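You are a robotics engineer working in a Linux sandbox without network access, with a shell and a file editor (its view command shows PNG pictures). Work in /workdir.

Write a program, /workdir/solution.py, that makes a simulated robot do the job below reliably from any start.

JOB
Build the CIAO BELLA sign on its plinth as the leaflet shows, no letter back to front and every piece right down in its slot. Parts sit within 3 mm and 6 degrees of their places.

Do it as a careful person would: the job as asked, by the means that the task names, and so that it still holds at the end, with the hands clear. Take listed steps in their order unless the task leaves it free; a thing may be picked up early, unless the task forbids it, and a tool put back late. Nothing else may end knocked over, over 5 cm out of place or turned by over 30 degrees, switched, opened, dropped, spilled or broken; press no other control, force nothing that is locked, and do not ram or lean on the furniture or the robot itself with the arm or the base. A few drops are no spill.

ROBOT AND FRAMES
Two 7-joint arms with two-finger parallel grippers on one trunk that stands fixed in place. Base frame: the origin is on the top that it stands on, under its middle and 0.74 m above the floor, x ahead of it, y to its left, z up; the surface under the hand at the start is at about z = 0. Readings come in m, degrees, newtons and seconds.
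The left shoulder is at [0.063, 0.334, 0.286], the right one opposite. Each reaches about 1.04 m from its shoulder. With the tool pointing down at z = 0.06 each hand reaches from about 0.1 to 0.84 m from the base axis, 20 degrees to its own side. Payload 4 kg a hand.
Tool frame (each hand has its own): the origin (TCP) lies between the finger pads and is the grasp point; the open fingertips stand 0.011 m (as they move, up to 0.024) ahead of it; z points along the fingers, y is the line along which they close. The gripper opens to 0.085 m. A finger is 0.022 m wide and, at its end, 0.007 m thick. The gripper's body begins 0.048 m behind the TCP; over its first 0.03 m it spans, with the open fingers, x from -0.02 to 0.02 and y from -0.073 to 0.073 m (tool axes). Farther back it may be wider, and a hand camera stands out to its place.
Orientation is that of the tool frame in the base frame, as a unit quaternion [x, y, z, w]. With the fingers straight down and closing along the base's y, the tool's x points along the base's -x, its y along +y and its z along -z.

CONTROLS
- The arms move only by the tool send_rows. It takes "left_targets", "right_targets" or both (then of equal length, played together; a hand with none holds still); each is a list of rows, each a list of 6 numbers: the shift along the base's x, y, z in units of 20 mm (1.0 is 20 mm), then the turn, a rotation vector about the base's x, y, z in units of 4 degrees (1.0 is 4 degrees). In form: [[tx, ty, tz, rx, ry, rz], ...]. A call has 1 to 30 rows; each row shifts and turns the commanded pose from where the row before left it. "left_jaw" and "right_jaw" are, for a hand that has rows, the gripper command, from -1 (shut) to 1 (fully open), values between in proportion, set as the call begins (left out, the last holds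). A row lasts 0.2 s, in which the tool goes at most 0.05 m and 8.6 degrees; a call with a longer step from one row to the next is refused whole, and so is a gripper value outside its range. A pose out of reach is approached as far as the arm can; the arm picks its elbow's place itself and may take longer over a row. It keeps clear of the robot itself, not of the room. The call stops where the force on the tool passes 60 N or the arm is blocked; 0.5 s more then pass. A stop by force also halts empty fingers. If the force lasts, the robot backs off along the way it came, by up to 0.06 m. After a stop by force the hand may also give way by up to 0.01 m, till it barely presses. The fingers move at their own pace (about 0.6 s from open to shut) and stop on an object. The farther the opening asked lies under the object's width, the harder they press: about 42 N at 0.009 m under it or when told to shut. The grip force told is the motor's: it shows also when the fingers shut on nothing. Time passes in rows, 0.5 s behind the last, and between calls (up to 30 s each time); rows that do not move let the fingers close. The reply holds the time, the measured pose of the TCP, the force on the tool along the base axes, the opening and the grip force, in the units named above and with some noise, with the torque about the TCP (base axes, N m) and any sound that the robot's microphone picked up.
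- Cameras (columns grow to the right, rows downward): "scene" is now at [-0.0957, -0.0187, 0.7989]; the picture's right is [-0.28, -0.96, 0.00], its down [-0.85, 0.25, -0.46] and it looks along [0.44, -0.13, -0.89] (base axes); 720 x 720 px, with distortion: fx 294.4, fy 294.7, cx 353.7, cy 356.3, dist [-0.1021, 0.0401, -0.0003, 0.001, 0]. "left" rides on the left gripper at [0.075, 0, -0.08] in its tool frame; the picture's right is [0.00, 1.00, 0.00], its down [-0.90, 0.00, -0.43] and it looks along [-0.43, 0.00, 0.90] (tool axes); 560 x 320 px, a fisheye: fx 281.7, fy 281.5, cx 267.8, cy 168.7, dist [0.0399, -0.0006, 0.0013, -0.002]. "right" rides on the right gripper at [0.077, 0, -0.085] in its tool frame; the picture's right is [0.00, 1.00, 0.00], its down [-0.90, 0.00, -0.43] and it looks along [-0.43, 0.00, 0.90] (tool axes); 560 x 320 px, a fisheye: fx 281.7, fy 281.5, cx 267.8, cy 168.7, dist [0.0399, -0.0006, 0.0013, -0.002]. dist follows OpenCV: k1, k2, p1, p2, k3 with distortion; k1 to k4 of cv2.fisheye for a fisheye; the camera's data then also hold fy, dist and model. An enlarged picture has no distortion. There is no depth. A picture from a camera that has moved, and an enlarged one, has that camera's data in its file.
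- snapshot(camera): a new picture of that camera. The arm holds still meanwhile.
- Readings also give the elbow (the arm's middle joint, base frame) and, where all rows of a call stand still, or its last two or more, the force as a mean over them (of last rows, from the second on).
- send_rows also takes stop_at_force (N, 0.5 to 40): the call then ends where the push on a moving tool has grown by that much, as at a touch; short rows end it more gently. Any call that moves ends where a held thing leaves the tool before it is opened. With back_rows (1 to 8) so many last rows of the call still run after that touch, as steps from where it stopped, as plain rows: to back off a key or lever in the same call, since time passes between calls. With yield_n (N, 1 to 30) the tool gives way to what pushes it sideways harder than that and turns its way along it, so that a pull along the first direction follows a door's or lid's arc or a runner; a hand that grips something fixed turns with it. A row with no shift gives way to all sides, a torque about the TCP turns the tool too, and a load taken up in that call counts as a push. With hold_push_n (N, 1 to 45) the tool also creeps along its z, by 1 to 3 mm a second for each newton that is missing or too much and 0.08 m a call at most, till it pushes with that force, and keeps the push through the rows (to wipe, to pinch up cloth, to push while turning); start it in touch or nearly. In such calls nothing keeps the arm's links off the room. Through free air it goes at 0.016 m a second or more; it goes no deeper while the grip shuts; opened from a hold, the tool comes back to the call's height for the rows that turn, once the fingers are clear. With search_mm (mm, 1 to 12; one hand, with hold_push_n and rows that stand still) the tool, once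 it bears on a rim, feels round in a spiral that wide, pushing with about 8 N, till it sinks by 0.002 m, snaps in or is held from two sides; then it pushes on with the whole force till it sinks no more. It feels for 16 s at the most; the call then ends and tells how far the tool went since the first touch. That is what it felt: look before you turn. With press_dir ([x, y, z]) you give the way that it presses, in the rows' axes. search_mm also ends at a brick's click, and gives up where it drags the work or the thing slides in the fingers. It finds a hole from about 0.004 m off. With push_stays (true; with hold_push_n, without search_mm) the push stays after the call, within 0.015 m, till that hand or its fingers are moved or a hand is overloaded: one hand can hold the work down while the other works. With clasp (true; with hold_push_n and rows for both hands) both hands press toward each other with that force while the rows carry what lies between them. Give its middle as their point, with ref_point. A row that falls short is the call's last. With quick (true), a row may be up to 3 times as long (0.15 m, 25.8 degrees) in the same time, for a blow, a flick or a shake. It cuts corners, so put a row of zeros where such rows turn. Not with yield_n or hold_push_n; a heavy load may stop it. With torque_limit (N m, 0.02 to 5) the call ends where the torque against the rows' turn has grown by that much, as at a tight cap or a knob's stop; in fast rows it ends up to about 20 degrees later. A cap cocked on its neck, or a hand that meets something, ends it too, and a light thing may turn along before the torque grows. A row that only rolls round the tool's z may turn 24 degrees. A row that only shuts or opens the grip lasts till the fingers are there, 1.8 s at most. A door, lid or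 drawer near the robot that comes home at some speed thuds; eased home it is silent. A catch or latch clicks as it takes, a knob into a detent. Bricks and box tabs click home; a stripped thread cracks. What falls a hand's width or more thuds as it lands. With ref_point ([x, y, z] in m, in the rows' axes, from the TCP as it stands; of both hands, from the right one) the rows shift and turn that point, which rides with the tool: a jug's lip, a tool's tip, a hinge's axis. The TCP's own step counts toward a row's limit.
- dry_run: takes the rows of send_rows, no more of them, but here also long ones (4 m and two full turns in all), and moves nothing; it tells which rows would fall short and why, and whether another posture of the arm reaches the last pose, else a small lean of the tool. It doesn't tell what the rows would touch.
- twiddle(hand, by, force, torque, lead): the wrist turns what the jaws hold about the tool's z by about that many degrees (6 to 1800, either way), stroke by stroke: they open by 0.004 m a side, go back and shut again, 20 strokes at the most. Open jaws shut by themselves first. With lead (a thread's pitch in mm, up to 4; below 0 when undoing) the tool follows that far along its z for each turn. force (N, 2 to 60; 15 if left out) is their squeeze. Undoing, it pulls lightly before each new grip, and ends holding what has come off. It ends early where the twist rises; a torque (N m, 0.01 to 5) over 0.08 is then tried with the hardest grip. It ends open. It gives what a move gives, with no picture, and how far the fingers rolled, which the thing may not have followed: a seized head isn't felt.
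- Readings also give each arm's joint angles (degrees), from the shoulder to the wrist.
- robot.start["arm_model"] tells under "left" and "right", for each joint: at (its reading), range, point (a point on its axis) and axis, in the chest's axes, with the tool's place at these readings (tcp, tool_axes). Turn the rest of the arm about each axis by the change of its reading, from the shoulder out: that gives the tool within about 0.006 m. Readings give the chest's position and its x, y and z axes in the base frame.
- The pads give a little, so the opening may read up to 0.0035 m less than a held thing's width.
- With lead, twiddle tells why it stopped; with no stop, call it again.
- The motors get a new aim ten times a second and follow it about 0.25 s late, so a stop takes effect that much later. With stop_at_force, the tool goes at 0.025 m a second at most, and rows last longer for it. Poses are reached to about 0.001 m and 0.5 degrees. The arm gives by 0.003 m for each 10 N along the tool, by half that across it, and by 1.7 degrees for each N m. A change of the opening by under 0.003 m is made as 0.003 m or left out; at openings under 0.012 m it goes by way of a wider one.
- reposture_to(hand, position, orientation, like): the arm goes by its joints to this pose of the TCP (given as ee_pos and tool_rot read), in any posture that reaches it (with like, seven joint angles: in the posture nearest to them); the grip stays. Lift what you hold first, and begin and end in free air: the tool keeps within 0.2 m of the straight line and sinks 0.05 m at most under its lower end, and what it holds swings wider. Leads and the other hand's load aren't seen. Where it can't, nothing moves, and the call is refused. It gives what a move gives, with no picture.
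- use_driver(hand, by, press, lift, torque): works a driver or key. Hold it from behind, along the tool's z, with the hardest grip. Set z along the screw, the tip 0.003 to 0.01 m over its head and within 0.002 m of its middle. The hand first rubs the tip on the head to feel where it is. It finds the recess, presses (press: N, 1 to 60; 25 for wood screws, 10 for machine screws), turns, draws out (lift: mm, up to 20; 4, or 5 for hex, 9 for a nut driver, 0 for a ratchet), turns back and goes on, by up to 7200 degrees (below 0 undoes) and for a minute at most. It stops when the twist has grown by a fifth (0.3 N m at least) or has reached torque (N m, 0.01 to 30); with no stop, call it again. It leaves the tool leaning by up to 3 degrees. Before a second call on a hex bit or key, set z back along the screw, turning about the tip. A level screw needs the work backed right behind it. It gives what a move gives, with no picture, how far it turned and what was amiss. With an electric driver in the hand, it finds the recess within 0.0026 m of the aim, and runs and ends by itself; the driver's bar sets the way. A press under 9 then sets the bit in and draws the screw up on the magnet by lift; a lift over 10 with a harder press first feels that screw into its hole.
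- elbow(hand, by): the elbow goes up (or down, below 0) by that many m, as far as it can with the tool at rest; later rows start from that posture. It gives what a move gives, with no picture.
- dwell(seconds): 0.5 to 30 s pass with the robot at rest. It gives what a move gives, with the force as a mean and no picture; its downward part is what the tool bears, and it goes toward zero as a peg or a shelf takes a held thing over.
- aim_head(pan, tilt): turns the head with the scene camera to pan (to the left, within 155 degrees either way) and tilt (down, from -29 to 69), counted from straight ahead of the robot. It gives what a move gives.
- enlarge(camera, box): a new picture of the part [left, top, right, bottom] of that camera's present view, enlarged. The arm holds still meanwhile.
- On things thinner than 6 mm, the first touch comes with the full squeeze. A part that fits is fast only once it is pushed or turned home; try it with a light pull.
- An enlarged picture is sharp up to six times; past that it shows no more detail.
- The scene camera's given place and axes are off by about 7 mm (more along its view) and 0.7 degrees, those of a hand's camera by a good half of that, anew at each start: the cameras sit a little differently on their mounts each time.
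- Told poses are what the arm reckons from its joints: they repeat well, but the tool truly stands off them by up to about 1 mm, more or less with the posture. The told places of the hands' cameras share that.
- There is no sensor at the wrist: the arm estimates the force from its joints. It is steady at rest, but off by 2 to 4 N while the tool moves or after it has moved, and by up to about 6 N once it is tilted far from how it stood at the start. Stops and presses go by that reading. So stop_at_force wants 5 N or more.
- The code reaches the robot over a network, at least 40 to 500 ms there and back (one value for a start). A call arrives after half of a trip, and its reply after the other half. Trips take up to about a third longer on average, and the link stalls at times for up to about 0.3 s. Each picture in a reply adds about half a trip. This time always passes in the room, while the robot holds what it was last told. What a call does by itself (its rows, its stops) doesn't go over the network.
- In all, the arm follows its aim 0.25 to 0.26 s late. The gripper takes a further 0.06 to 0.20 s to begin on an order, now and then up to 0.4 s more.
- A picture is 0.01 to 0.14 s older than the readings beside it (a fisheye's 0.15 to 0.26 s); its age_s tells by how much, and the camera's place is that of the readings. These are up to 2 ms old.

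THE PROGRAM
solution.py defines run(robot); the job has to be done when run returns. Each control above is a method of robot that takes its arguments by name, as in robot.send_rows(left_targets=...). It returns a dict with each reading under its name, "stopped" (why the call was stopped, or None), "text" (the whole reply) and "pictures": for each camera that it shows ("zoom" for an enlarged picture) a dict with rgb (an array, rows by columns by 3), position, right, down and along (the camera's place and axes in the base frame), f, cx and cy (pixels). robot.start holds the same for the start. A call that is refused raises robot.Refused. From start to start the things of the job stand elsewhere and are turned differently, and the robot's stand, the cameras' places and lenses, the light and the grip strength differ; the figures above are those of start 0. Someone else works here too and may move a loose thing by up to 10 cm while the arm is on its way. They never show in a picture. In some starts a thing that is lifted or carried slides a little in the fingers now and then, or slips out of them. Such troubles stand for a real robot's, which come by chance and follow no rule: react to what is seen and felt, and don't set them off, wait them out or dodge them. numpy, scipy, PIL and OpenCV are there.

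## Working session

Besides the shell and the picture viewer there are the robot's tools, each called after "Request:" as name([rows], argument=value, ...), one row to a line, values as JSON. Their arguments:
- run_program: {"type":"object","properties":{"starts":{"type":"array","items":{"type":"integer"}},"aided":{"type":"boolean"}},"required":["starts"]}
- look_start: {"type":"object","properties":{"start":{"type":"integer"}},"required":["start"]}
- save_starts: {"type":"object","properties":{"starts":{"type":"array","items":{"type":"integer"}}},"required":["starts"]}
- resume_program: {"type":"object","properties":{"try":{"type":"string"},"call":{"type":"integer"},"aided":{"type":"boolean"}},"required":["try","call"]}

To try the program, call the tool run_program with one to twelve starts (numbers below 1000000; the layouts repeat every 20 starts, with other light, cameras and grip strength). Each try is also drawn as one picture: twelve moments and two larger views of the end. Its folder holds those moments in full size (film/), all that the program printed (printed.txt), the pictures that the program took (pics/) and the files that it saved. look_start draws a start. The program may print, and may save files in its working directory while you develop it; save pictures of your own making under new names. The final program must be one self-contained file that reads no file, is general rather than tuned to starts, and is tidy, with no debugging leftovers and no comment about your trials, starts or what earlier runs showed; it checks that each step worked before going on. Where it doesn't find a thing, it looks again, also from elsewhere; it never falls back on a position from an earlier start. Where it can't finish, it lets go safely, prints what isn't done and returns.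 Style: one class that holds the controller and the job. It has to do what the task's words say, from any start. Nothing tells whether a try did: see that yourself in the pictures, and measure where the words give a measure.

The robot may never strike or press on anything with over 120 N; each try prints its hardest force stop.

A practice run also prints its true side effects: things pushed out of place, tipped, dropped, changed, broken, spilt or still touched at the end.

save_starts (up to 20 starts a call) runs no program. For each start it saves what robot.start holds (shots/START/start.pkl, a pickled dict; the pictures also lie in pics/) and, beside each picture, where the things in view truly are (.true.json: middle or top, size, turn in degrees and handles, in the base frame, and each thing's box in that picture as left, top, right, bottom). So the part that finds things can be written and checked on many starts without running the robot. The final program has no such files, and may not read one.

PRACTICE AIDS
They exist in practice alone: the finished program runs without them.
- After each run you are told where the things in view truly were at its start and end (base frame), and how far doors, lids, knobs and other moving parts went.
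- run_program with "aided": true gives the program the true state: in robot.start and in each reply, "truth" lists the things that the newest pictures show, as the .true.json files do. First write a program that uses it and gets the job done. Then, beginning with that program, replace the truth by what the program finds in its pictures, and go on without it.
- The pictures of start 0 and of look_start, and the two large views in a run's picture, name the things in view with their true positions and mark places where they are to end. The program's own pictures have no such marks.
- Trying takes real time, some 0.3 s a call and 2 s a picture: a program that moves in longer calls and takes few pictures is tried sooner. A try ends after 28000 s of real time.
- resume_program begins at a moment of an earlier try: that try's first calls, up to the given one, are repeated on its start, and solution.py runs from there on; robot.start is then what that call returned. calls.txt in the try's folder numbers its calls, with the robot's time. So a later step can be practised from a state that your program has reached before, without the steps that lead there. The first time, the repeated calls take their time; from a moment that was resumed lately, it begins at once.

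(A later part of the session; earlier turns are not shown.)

Request:
run_program(starts=[300,301,302,303,304,305,306,307,308,309,310,311])

```text
start 300: the program ran to its end; ended at 714 s after 394 calls; force stops 0; side effects: none; picture: runs/028_start300/film.png
truly, at the start (base frame, m): pink b letter middle [0.184, -0.52, 0.046], turned -64.0 degrees; pink e letter middle [0.317, 0.147, 0.046], turned 65.0 degrees; pink l letter middle [0.221, -0.426, 0.046], turned -64.0 degrees; pink l letter middle [0.413, 0.177, 0.046], turned 65.0 degrees; pink a letter middle [0.281, -0.548, 0.046], turned -64.0 degrees; wooden lemon middle [0.387, -0.432, 0.036], turned -114.0 degrees; blue c letter middle [0.385, 0.115, 0.046], turned 65.0 degrees; blue i letter middle [0.154, -0.459, 0.046], turned -64.0 degrees; blue a letter middle [0.374, 0.27, 0.046], turned -115.0 degrees; blue o letter middle [0.345, 0.209, 0.046], turned -115.0 degrees; wooden lemon middle [0.202, 0.208, 0.036], turned -50.0 degrees; square green bottle middle [0.264, -1.035, 0.05], turned -70.0 degrees; square yellow bottle middle [0.369, -1.035, 0.05], turned -82.0 degrees; leaflet middle [0.593, -0.232, 0.133], turned -102.0 degrees; slotted letter holder middle [0.218, -0.504, 0.011], turned -64.0 degrees; stepped sign plinth middle [0.308, -0.16, 0.046], turned -90.0 degrees
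truly, at the end (base frame, m): pink b letter middle [0.275, -0.044, 0.05], turned -89.0 degrees; pink e letter middle [0.275, -0.102, 0.05], turned -90.0 degrees; pink l letter middle [0.275, -0.218, 0.05], turned -90.0 degrees; pink l letter middle [0.275, -0.16, 0.05], turned -90.0 degrees; pink a letter middle [0.275, -0.276, 0.05], turned -90.0 degrees; wooden lemon middle [0.337, -0.305, 0.112], turned 90.0 degrees; blue c letter middle [0.337, -0.073, 0.116], turned -90.0 degrees; blue i letter middle [0.337, -0.131, 0.116], turned -90.0 degrees; blue a letter middle [0.337, -0.189, 0.116], turned -90.0 degrees; blue o letter middle [0.337, -0.247, 0.116], turned -91.0 degrees; wooden lemon middle [0.337, -0.015, 0.112], turned 90.0 degrees; slotted letter holder middle [0.218, -0.504, 0.011], turned -64.0 degrees
The sign is built.

start 301: the program ran to its end; ended at 800 s after 416 calls; force stops 0; side effects: none; picture: runs/028_start301/film.png
truly, at the start (base frame, m): pink b letter middle [0.189, -0.354, 0.046], turned -101.0 degrees; pink e letter middle [0.201, 0.24, 0.046], turned 98.0 degrees; pink l letter middle [0.276, -0.301, 0.046], turned -101.0 degrees; pink l letter middle [0.266, 0.317, 0.046], turned 98.0 degrees; pink a letter middle [0.25, -0.434, 0.046], turned -101.0 degrees; wooden lemon middle [0.358, -0.447, 0.036], turned -147.0 degrees; blue c letter middle [0.275, 0.25, 0.046], turned 98.0 degrees; blue i letter middle [0.202, -0.287, 0.046], turned -101.0 degrees; blue a letter middle [0.183, 0.375, 0.046], turned -82.0 degrees; blue o letter middle [0.192, 0.307, 0.046], turned -82.0 degrees; wooden lemon middle [0.374, 0.28, 0.036], turned -108.0 degrees; leaflet middle [0.514, 0.052, 0.133],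 turned -89.0 degrees; stepped sign plinth middle [0.258, -0.01, 0.046], turned -90.0 degrees; slotted letter holder middle [0.229, 0.312, 0.011], turned -82.0 degrees; slotted letter holder middle [0.226, -0.361, 0.011], turned -101.0 degrees
truly, at the end (base frame, m): pink b letter middle [0.225, 0.106, 0.05], turned -90.0 degrees; pink e letter middle [0.225, 0.048, 0.05], turned -91.0 degrees; pink l letter middle [0.225, -0.01, 0.05], turned -90.0 degrees; pink l letter middle [0.225, -0.068, 0.05], turned -90.0 degrees; pink a letter middle [0.225, -0.126, 0.05], turned -90.0 degrees; wooden lemon middle [0.287, -0.155, 0.112], turned 89.0 degrees; blue c letter middle [0.287, 0.077, 0.116], turned -90.0 degrees; blue i letter middle [0.287, 0.019, 0.116], turned -90.0 degrees; blue a letter middle [0.287, -0.039, 0.116], turned -90.0 degrees; blue o letter middle [0.287, -0.097, 0.116], turned -90.0 degrees; wooden lemon middle [0.287, 0.135, 0.112], turned 90.0 degrees; square green bottle middle [0.214, -0.885, 0.05], turned -70.0 degrees; slotted letter holder middle [0.226, -0.361, 0.011], turned -101.0 degrees; square yellow bottle middle [0.319, -0.885, 0.05], turned -82.0 degrees
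The sign is built.

start 302: the program ran to its end; ended at 711 s after 342 calls; force stops 0; side effects: none; picture: runs/028_start302/film.png
truly, at the start (base frame, m): pink b letter middle [0.347, -0.437, 0.046], turned -75.0 degrees; pink e letter middle [0.284, 0.256, 0.046], turned 70.0 degrees; pink l letter middle [0.403, -0.352, 0.046], turned -75.0 degrees; pink l letter middle [0.378, 0.294, 0.046], turned 70.0 degrees; pink a letter middle [0.437, -0.484, 0.046], turned -75.0 degrees; wooden lemon middle [0.186, -0.192, 0.036], turned 100.0 degrees; blue c letter middle [0.355, 0.23, 0.046], turned 70.0 degrees; blue i letter middle [0.33, -0.371, 0.046], turned -75.0 degrees; blue a letter middle [0.331, 0.384, 0.046], turned -110.0 degrees; blue o letter middle [0.308, 0.32, 0.046], turned -110.0 degrees; wooden lemon middle [0.217, 0.329, 0.036], turned -26.0 degrees; leaflet middle [0.605, 0.04, 0.133], turned -78.0 degrees; slotted letter holder middle [0.383, -0.427, 0.011], turned -75.0 degrees; slotted letter holder middle [0.343, 0.307, 0.011], turned -110.0 degrees; stepped sign plinth middle [0.308, -0.06, 0.046], turned -90.0 degrees
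truly, at the end (base frame, m): pink b letter middle [0.275, 0.056, 0.05], turned -90.0 degrees; pink e letter middle [0.275, -0.002, 0.05], turned -90.0 degrees; pink l letter middle [0.275, -0.06, 0.05], turned -90.0 degrees; pink l letter middle [0.275, -0.118, 0.05], turned -90.0 degrees; pink a letter middle [0.275, -0.176, 0.05], turned -90.0 degrees; wooden lemon middle [0.337, 0.085, 0.112], turned -90.0 degrees; blue c letter middle [0.337, 0.027, 0.116], turned -90.0 degrees; blue i letter middle [0.337, -0.031, 0.116], turned -90.0 degrees; blue a letter middle [0.337, -0.089, 0.116], turned -90.0 degrees; blue o letter middle [0.337, -0.147, 0.116], turned -90.0 degrees; wooden lemon middle [0.337, -0.205, 0.112], turned 90.0 degrees; slotted letter holder middle [0.382, -0.427, 0.011], turned -75.0 degrees
The sign is built.

start 303: the program ran to its end; ended at 793 s after 351 calls; force stops 0; side effects: none; picture: runs/028_start303/film.png
truly, at the start (base frame, m): pink b letter middle [0.373, -0.526, 0.046], turned -77.0 degrees; pink e letter middle [0.252, 0.092, 0.046], turned 91.0 degrees; pink l letter middle [0.431, -0.443, 0.046], turned -77.0 degrees; pink l letter middle [0.326, 0.161, 0.046], turned 91.0 degrees; pink a letter middle [0.462, -0.576, 0.046], turned -77.0 degrees; wooden lemon middle [0.414, -0.181, 0.036], turned -138.0 degrees; blue c letter middle [0.327, 0.093, 0.046], turned 91.0 degrees; blue i letter middle [0.358, -0.46, 0.046], turned -77.0 degrees; blue a letter middle [0.25, 0.228, 0.046], turned -89.0 degrees; blue o letter middle [0.251, 0.16, 0.046], turned -89.0 degrees; wooden lemon middle [0.159, 0.264, 0.036], turned 106.0 degrees; leaflet middle [0.617, -0.092, 0.133], turned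 -95.0 degrees; slotted letter holder middle [0.41, -0.518, 0.011], turned -77.0 degrees; stepped sign plinth middle [0.308, -0.16, 0.046], turned -90.0 degrees; slotted letter holder middle [0.288, 0.161, 0.011], turned -89.0 degrees
truly, at the end (base frame, m): pink b letter middle [0.275, -0.044, 0.05], turned -89.0 degrees; pink e letter middle [0.275, -0.102, 0.05], turned -90.0 degrees; pink l letter middle [0.275, -0.218, 0.05], turned -90.0 degrees; pink l letter middle [0.275, -0.16, 0.05], turned -90.0 degrees; pink a letter middle [0.275, -0.276, 0.05], turned -90.0 degrees; wooden lemon middle [0.337, -0.015, 0.112], turned 90.0 degrees; blue c letter middle [0.337, -0.073, 0.116], turned -90.0 degrees; blue i letter middle [0.337, -0.131, 0.116], turned -90.0 degrees; blue a letter middle [0.337, -0.189, 0.116], turned -90.0 degrees; blue o letter middle [0.337, -0.247, 0.116], turned -90.0 degrees; wooden lemon middle [0.337, -0.305, 0.112], turned 90.0 degrees; slotted letter holder middle [0.409, -0.518, 0.011], turned -77.0 degrees
The sign is built.

start 304: the program ran to its end; ended at 993 s after 487 calls; force stops 0; side effects: none; picture: runs/028_start304/film.png
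truly, at the start (base frame, m): pink b letter middle [0.18, -0.373, 0.046], turned -94.0 degrees; pink e letter middle [0.151, 0.198, 0.046], turned 80.0 degrees; pink l letter middle [0.26, -0.311, 0.046], turned -94.0 degrees; pink l letter middle [0.237, 0.252, 0.046], turned 80.0 degrees; pink a letter middle [0.25, -0.446, 0.046], turned -94.0 degrees; wooden lemon middle [0.407, -0.526, 0.036], turned -102.0 degrees; blue c letter middle [0.224, 0.185, 0.046], turned 80.0 degrees; blue i letter middle [0.185, -0.305, 0.046], turned -94.0 degrees; blue a letter middle [0.175, 0.332, 0.046], turned -100.0 degrees; blue o letter middle [0.163, 0.265, 0.046], turned -100.0 degrees; wooden lemon middle [0.388, 0.354, 0.036], turned 156.0 degrees; leaflet middle [0.552, -0.043, 0.133], turned -99.0 degrees; stepped sign plinth middle [0.258, -0.06, 0.046], turned -90.0 degrees; slotted letter holder middle [0.217, -0.376, 0.011], turned -94.0 degrees; slotted letter holder middle [0.2, 0.258, 0.011], turned -100.0 degrees
truly, at the end (base frame, m): pink b letter middle [0.225, 0.056, 0.05], turned -90.0 degrees; pink e letter middle [0.225, -0.002, 0.05], turned -90.0 degrees; pink l letter middle [0.225, -0.06, 0.05], turned -90.0 degrees; pink l letter middle [0.225, -0.118, 0.05], turned -90.0 degrees; pink a letter middle [0.225, -0.176, 0.05], turned -90.0 degrees; wooden lemon middle [0.287, -0.205, 0.112], turned 90.0 degrees; blue c letter middle [0.287, 0.027, 0.116], turned -90.0 degrees; blue i letter middle [0.287, -0.031, 0.116], turned -91.0 degrees; blue a letter middle [0.287, -0.089, 0.116], turned -90.0 degrees; blue o letter middle [0.287, -0.147, 0.116], turned -90.0 degrees; wooden lemon middle [0.287, 0.085, 0.112], turned -90.0 degrees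; slotted letter holder middle [0.217, -0.376, 0.011], turned -94.0 degrees; square green bottle middle [0.214, -0.935, 0.05], turned -70.0 degrees
The sign is built.

start 305: the program ran to its end; ended at 629 s after 340 calls; force stops 0; side effects: none; picture: runs/028_start305/film.png
truly, at the start (base frame, m): pink b letter middle [0.3, -0.294, 0.046], turned -103.0 degrees; pink e letter middle [0.297, 0.306, 0.046], turned 73.0 degrees; pink l letter middle [0.389, -0.245, 0.046], turned -103.0 degrees; pink l letter middle [0.389, 0.349, 0.046], turned 73.0 degrees; pink a letter middle [0.357, -0.378, 0.046], turned -103.0 degrees; wooden lemon middle [0.114, -0.178, 0.036], turned -140.0 degrees; blue c letter middle [0.369, 0.284, 0.046], turned 73.0 degrees; blue i letter middle [0.316, -0.228, 0.046], turned -103.0 degrees; blue a letter middle [0.338, 0.436, 0.046], turned -107.0 degrees; blue o letter middle [0.318, 0.371, 0.046], turned -107.0 degrees; wooden lemon middle [0.204, 0.336, 0.036], turned 141.0 degrees; stepped sign plinth middle [0.308, 0.04, 0.046], turned -90.0 degrees; slotted letter holder middle [0.353, 0.36, 0.011], turned -107.0 degrees; leaflet middle [0.609, -0.045, 0.133], turned -98.0 degrees; slotted letter holder middle [0.337, -0.303, 0.011], turned -103.0 degrees
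truly, at the end (base frame, m): pink b letter middle [0.275, 0.156, 0.05], turned -90.0 degrees; pink e letter middle [0.275, 0.098, 0.05], turned -90.0 degrees; pink l letter middle [0.275, -0.018, 0.05], turned -90.0 degrees; pink l letter middle [0.275, 0.04, 0.05], turned -90.0 degrees; pink a letter middle [0.275, -0.076, 0.05], turned -90.0 degrees; wooden lemon middle [0.337, 0.185, 0.112], turned -90.0 degrees; blue c letter middle [0.337, 0.127, 0.116], turned -90.0 degrees; blue i letter middle [0.337, 0.069, 0.116], turned -90.0 degrees; blue a letter middle [0.337, 0.011, 0.116], turned -90.0 degrees; blue o letter middle [0.337, -0.047, 0.116], turned -90.0 degrees; wooden lemon middle [0.337, -0.105, 0.112], turned 90.0 degrees; square green bottle middle [0.264, -0.835, 0.05], turned -70.0 degrees; square yellow bottle middle [0.369, -0.835, 0.05], turned -82.0 degrees; square blue bottle middle [0.264, -0.925, 0.05], turned -102.0 degrees
The sign is built.

start 306: the program ran to its end; ended at 782 s after 431 calls; force stops 0; side effects: none; picture: runs/028_start306/film.png
truly, at the start (base frame, m): pink b letter middle [0.26, -0.571, 0.046], turned -74.0 degrees; pink e letter middle [0.275, 0.091, 0.046], turned 75.0 degrees; pink l letter middle [0.314, -0.485, 0.046], turned -74.0 degrees; pink l letter middle [0.365, 0.137, 0.046], turned 75.0 degrees; pink a letter middle [0.351, -0.616, 0.046], turned -74.0 degrees; wooden lemon middle [0.082, -0.421, 0.036], turned -169.0 degrees; blue c letter middle [0.347, 0.071, 0.046], turned 75.0 degrees; blue i letter middle [0.242, -0.505, 0.046], turned -74.0 degrees; blue a letter middle [0.311, 0.222, 0.046], turned -105.0 degrees; blue o letter middle [0.293, 0.156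, 0.046], turned -105.0 degrees; wooden lemon middle [0.068, 0.175, 0.036], turned -20.0 degrees; slotted letter holder middle [0.296, -0.561, 0.011], turned -74.0 degrees; leaflet middle [0.571, -0.157, 0.133], turned -85.0 degrees; stepped sign plinth middle [0.258, -0.21, 0.046], turned -90.0 degrees; slotted letter holder middle [0.329, 0.147, 0.011], turned -105.0 degrees
truly, at the end (base frame, m): pink b letter middle [0.225, -0.094, 0.05], turned -89.0 degrees; pink e letter middle [0.225, -0.152, 0.05], turned -90.0 degrees; pink l letter middle [0.225, -0.268, 0.05], turned -90.0 degrees; pink l letter middle [0.225, -0.21, 0.05], turned -90.0 degrees; pink a letter middle [0.225, -0.326, 0.05], turned -91.0 degrees; wooden lemon middle [0.287, -0.355, 0.112], turned -90.0 degrees; blue c letter middle [0.287, -0.123, 0.116], turned -90.0 degrees; blue i letter middle [0.287, -0.181, 0.116], turned -90.0 degrees; blue a letter middle [0.287, -0.239, 0.116], turned -90.0 degrees; blue o letter middle [0.287, -0.297, 0.116], turned -90.0 degrees; wooden lemon middle [0.287, -0.065, 0.112], turned 90.0 degrees; slotted letter holder middle [0.296, -0.561, 0.011], turned -74.0 degrees
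Setback: the yellow lemon slipped out of the fingers.
The sign is built.

start 307: the program ran to its end; ended at 688 s after 383 calls; force stops 0; side effects: none; picture: runs/028_start307/film.png
truly, at the start (base frame, m): pink b letter middle [0.225, -0.421, 0.046], turned -87.0 degrees; pink e letter middle [0.191, 0.248, 0.046], turned 89.0 degrees; pink l letter middle [0.297, -0.349, 0.046], turned -87.0 degrees; pink l letter middle [0.267, 0.315, 0.046], turned 89.0 degrees; pink a letter middle [0.304, -0.485, 0.046], turned -87.0 degrees; wooden lemon middle [0.41, -0.095, 0.036], turned -176.0 degrees; blue c letter middle [0.266, 0.247, 0.046], turned 89.0 degrees; blue i letter middle [0.222, -0.353, 0.046], turned -87.0 degrees; blue a letter middle [0.193, 0.384, 0.046], turned -91.0 degrees; blue o letter middle [0.192, 0.316, 0.046], turned -91.0 degrees; wooden lemon middle [0.393, 0.312, 0.036], turned 70.0 degrees; leaflet middle [0.58, -0.159, 0.133], turned -88.0 degrees; stepped sign plinth middle [0.258, -0.06, 0.046], turned -90.0 degrees; slotted letter holder middle [0.263, -0.419, 0.011], turned -87.0 degrees; slotted letter holder middle [0.23, 0.316, 0.011], turned -91.0 degrees
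truly, at the end (base frame, m): pink b letter middle [0.225, 0.056, 0.05], turned -90.0 degrees; pink e letter middle [0.225, -0.002, 0.05], turned -90.0 degrees; pink l letter middle [0.225, -0.118, 0.05], turned -90.0 degrees; pink l letter middle [0.225, -0.06, 0.05], turned -90.0 degrees; pink a letter middle [0.225, -0.176, 0.05], turned -90.0 degrees; wooden lemon middle [0.287, 0.085, 0.112], turned 90.0 degrees; blue c letter middle [0.287, 0.027, 0.116], turned -90.0 degrees; blue i letter middle [0.287, -0.031, 0.116], turned -90.0 degrees; blue a letter middle [0.287, -0.089, 0.116], turned -90.0 degrees; blue o letter middle [0.287, -0.147, 0.116], turned -90.0 degrees; wooden lemon middle [0.287, -0.205, 0.112], turned -90.0 degrees; slotted letter holder middle [0.263, -0.419, 0.011], turned -87.0 degrees; square green bottle middle [0.214, -0.935, 0.05], turned -70.0 degrees
The sign is built.

start 308: the program ran to its end; ended at 620 s after 339 calls; force stops 0; side effects: none; picture: runs/028_start308/film.png
truly, at the start (base frame, m): pink b letter middle [0.158, -0.113, 0.046], turned -66.0 degrees; pink e letter middle [0.29, 0.496, 0.046], turned 79.0 degrees; pink l letter middle [0.199, -0.02, 0.046], turned -66.0 degrees; pink l letter middle [0.376, 0.549, 0.046], turned 79.0 degrees; pink a letter middle [0.255, -0.145, 0.046], turned -66.0 degrees; wooden lemon middle [0.359, 0.014, 0.036], turned -132.0 degrees; blue c letter middle [0.363, 0.482, 0.046], turned 79.0 degrees; blue i letter middle [0.131, -0.051, 0.046], turned -66.0 degrees; blue a letter middle [0.315, 0.629, 0.046], turned -101.0 degrees; blue o letter middle [0.302, 0.562, 0.046], turned -101.0 degrees; wooden lemon middle [0.345, 0.774,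 0.036], turned 108.0 degrees; stepped sign plinth middle [0.308, 0.24, 0.046], turned -90.0 degrees; leaflet middle [0.602, 0.223, 0.133], turned -94.0 degrees; slotted letter holder middle [0.339, 0.555, 0.011], turned -101.0 degrees; slotted letter holder middle [0.193, -0.098, 0.011], turned -66.0 degrees
truly, at the end (base frame, m): pink b letter middle [0.275, 0.356, 0.05], turned -90.0 degrees; pink e letter middle [0.275, 0.298, 0.05], turned -90.0 degrees; pink l letter middle [0.275, 0.24, 0.05], turned -89.0 degrees; pink l letter middle [0.275, 0.182, 0.05], turned -90.0 degrees; pink a letter middle [0.275, 0.124, 0.05], turned -90.0 degrees; wooden lemon middle [0.337, 0.095, 0.112], turned -90.0 degrees; blue c letter middle [0.337, 0.327, 0.116], turned -90.0 degrees; blue i letter middle [0.337, 0.269, 0.116], turned -90.0 degrees; blue a letter middle [0.337, 0.211, 0.116], turned -90.0 degrees; blue o letter middle [0.337, 0.153, 0.116], turned -90.0 degrees; wooden lemon middle [0.337, 0.385, 0.112], turned -90.0 degrees; square green bottle middle [0.264, -0.635, 0.05], turned -70.0 degrees; square blue bottle middle [0.264, -0.725, 0.05], turned -102.0 degrees; square yellow bottle middle [0.369, -0.635, 0.05], turned -82.0 degrees; square pink bottle middle [0.369, -0.725, 0.05], turned -87.0 degrees; slotted letter holder middle [0.339, 0.555, 0.011], turned -101.0 degrees
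The sign is built.

start 309: the program ran to its end; ended at 684 s after 345 calls; force stops 0; side effects: none; picture: runs/028_start309/film.png
truly, at the start (base frame, m): pink b letter middle [0.315, -0.385, 0.046], turned -86.0 degrees; pink e letter middle [0.304, 0.219, 0.046], turned 88.0 degrees; pink l letter middle [0.385, -0.312, 0.046], turned -86.0 degrees; pink l letter middle [0.382, 0.284, 0.046], turned 88.0 degrees; pink a letter middle [0.394, -0.447, 0.046], turned -86.0 degrees; wooden lemon middle [0.518, -0.519, 0.036], turned -146.0 degrees; blue c letter middle [0.379, 0.216, 0.046], turned 88.0 degrees; blue i letter middle [0.31, -0.317, 0.046], turned -86.0 degrees; blue a letter middle [0.309, 0.355, 0.046], turned -92.0 degrees; blue o letter middle [0.307, 0.287, 0.046], turned -92.0 degrees; wooden lemon middle [0.114, 0.142, 0.036], turned -32.0 degrees; slotted letter holder middle [0.352, -0.382, 0.011], turned -86.0 degrees; stepped sign plinth middle [0.308, -0.06, 0.046], turned -90.0 degrees; leaflet middle [0.574, -0.027, 0.133], turned -97.0 degrees; slotted letter holder middle [0.344, 0.285, 0.011], turned -92.0 degrees
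truly, at the end (base frame, m): pink b letter middle [0.275, 0.056, 0.05], turned -90.0 degrees; pink e letter middle [0.275, -0.002, 0.05], turned -90.0 degrees; pink l letter middle [0.275, -0.06, 0.05], turned -90.0 degrees; pink l letter middle [0.275, -0.118, 0.05], turned -90.0 degrees; pink a letter middle [0.275, -0.176, 0.05], turned -90.0 degrees; wooden lemon middle [0.337, -0.205, 0.112], turned 90.0 degrees; blue c letter middle [0.337, 0.027, 0.116], turned -89.0 degrees; blue i letter middle [0.337, -0.031, 0.116], turned -90.0 degrees; blue a letter middle [0.337, -0.089, 0.116], turned -90.0 degrees; blue o letter middle [0.337, -0.147, 0.116], turned -90.0 degrees; wooden lemon middle [0.337, 0.085, 0.112], turned -90.0 degrees; slotted letter holder middle [0.352, -0.382, 0.011], turned -86.0 degrees
The sign is built.

start 310: the program ran to its end; ended at 997 s after 369 calls; force stops 0; side effects: none; picture: runs/028_start310/film.png
truly, at the start (base frame, m): pink b letter middle [0.373, -0.484, 0.046], turned -85.0 degrees; pink e letter middle [0.22, 0.215, 0.046], turned 61.0 degrees; pink l letter middle [0.442, -0.41, 0.046], turned -85.0 degrees; pink l letter middle [0.319, 0.238, 0.046], turned 61.0 degrees; pink a letter middle [0.453, -0.545, 0.046], turned -85.0 degrees; wooden lemon middle [0.237, -0.47, 0.036], turned -15.0 degrees; blue c letter middle [0.286, 0.179, 0.046], turned 61.0 degrees; blue i letter middle [0.367, -0.416, 0.046], turned -85.0 degrees; blue a letter middle [0.286, 0.334, 0.046], turned -119.0 degrees; blue o letter middle [0.253, 0.274, 0.046], turned -119.0 degrees; wooden lemon middle [0.412, 0.0, 0.036], turned 166.0 degrees; leaflet middle [0.583, -0.069, 0.133], turned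 -93.0 degrees; slotted letter holder middle [0.41, -0.481, 0.011], turned -85.0 degrees; stepped sign plinth middle [0.308, -0.11, 0.046], turned -90.0 degrees; slotted letter holder middle [0.286, 0.256, 0.011], turned -119.0 degrees
truly, at the end (base frame, m): pink b letter middle [0.275, 0.006, 0.05], turned -90.0 degrees; pink e letter middle [0.275, -0.052, 0.05], turned -90.0 degrees; pink l letter middle [0.275, -0.11, 0.05], turned -90.0 degrees; pink l letter middle [0.275, -0.168, 0.05], turned -90.0 degrees; pink a letter middle [0.275, -0.226, 0.05], turned -90.0 degrees; wooden lemon middle [0.337, -0.255, 0.112], turned 90.0 degrees; blue c letter middle [0.337, -0.023, 0.116], turned -90.0 degrees; blue i letter middle [0.337, -0.081, 0.116], turned -90.0 degrees; blue a letter middle [0.337, -0.139, 0.116], turned -90.0 degrees; blue o letter middle [0.337, -0.197, 0.116], turned -90.0 degrees; wooden lemon middle [0.337, 0.035, 0.112], turned 90.0 degrees; slotted letter holder middle [0.41, -0.481, 0.011], turned -86.0 degrees
The sign is built.

start 311: the program ran to its end; ended at 1020 s after 439 calls; force stops 0; side effects: none; picture: runs/028_start311/film.png
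truly, at the start (base frame, m): pink b letter middle [0.301, -0.293, 0.046], turned -88.0 degrees; pink e letter middle [0.209, 0.309, 0.046], turned 113.0 degrees; pink l letter middle [0.374, -0.223, 0.046], turned -88.0 degrees; pink l letter middle [0.252, 0.401, 0.046], turned 113.0 degrees; pink a letter middle [0.377, -0.359, 0.046], turned -88.0 degrees; wooden lemon middle [0.443, -0.074, 0.036], turned -26.0 degrees; blue c letter middle [0.278, 0.338, 0.046], turned 113.0 degrees; blue i letter middle [0.299, -0.225, 0.046], turned -88.0 degrees; blue a letter middle [0.156, 0.434, 0.046], turned -67.0 degrees; blue o letter middle [0.183, 0.372, 0.046], turned -67.0 degrees; wooden lemon middle [0.171, 0.101, 0.036], turned -168.0 degrees; slotted letter holder middle [0.338, -0.292, 0.011], turned -88.0 degrees; leaflet middle [0.617, -0.015, 0.133], turned -89.0 degrees; stepped sign plinth middle [0.308, 0.04, 0.046], turned -90.0 degrees; slotted letter holder middle [0.217, 0.386, 0.011], turned -67.0 degrees
truly, at the end (base frame, m): pink b letter middle [0.275, 0.156, 0.05], turned -91.0 degrees; pink e letter middle [0.275, 0.098, 0.05], turned -90.0 degrees; pink l letter middle [0.275, 0.04, 0.05], turned -90.0 degrees; pink l letter middle [0.275, -0.018, 0.05], turned -90.0 degrees; pink a letter middle [0.275, -0.076, 0.05], turned -90.0 degrees; wooden lemon middle [0.337, 0.185, 0.112], turned 90.0 degrees; blue c letter middle [0.337, 0.127, 0.116], turned -89.0 degrees; blue i letter middle [0.337, 0.069, 0.116], turned -90.0 degrees; blue a letter middle [0.337, 0.011, 0.116], turned -90.0 degrees; blue o letter middle [0.337, -0.047, 0.116], turned -90.0 degrees; wooden lemon middle [0.337, -0.105, 0.112], turned 90.0 degrees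; square green bottle middle [0.264, -0.835, 0.05], turned -70.0 degrees; slotted letter holder middle [0.216, 0.386, 0.011], turned -67.0 degrees; square yellow bottle middle [0.369, -0.835, 0.05], turned -82.0 degrees; square blue bottle middle [0.264, -0.925, 0.05], turned -102.0 degrees
Setback: the blue O slipped out of the fingers.
The sign is built.
```

View /workdir/runs/028_start306/film.png

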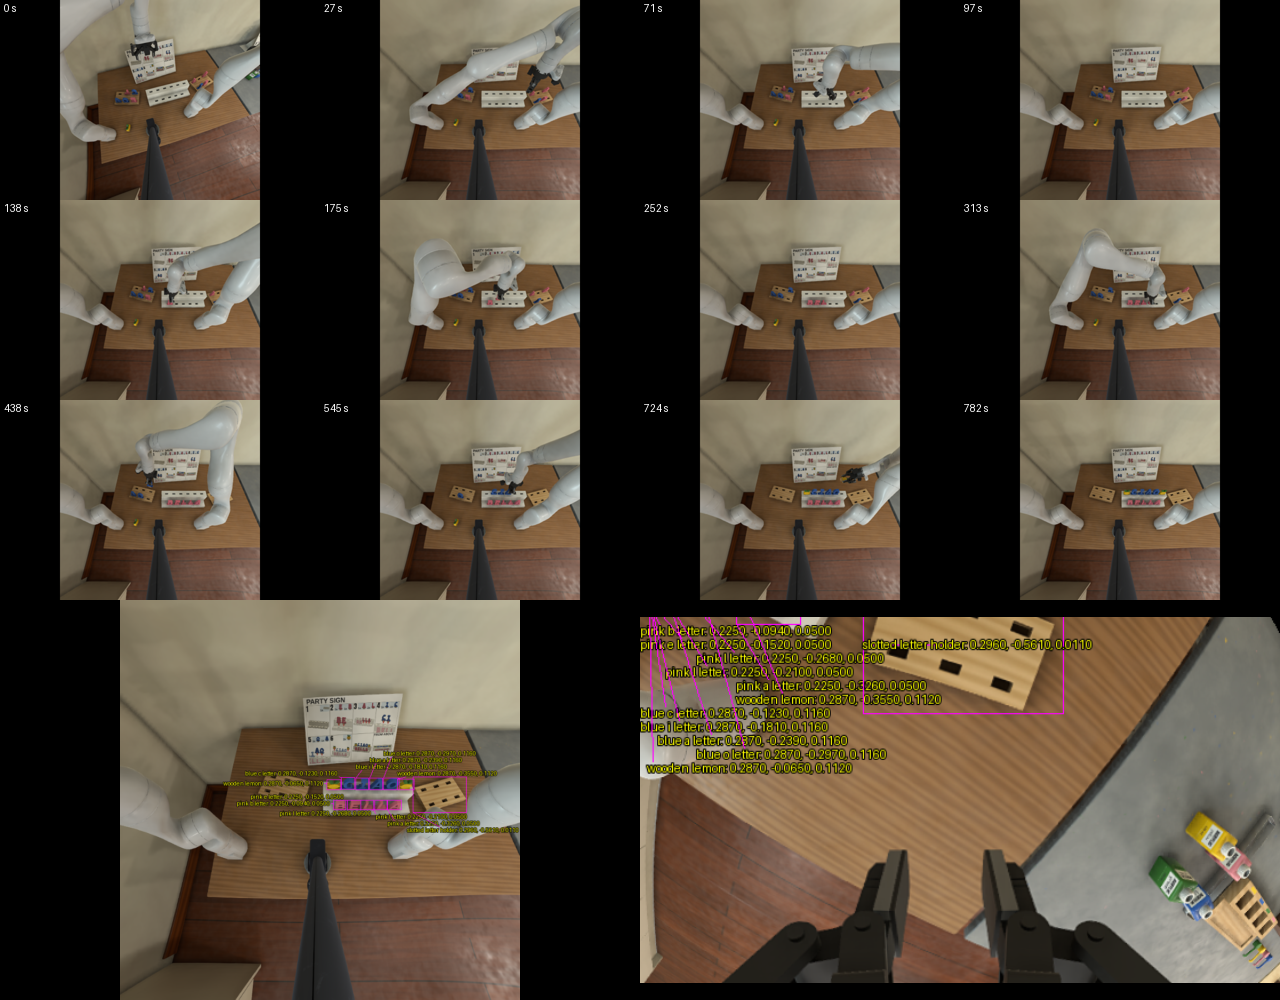

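```bash
cd /workdir && ls runs/028_start306 runs/028_start306/film && cat runs/028_start306/printed.txt && head -5 runs/028_start306/calls.txt
```

```text
runs/028_start306:
calls.txt
film
film.png
pics
printed.txt
solution.py

runs/028_start306/film:
00_0s.png
01_27s.png
02_71s.png
03_97s.png
04_138s.png
05_175s.png
06_252s.png
07_313s.png
08_438s.png
09_545s.png
10_724s.png
11_782s.png
Setback: the yellow lemon slipped out of the fingers.
The sign is built.
1 1.9 s aim_head
2 2.1 s enlarge
3 3.1 s send_rows
4 4.0 s send_rows
5 4.2 s dry_run
```

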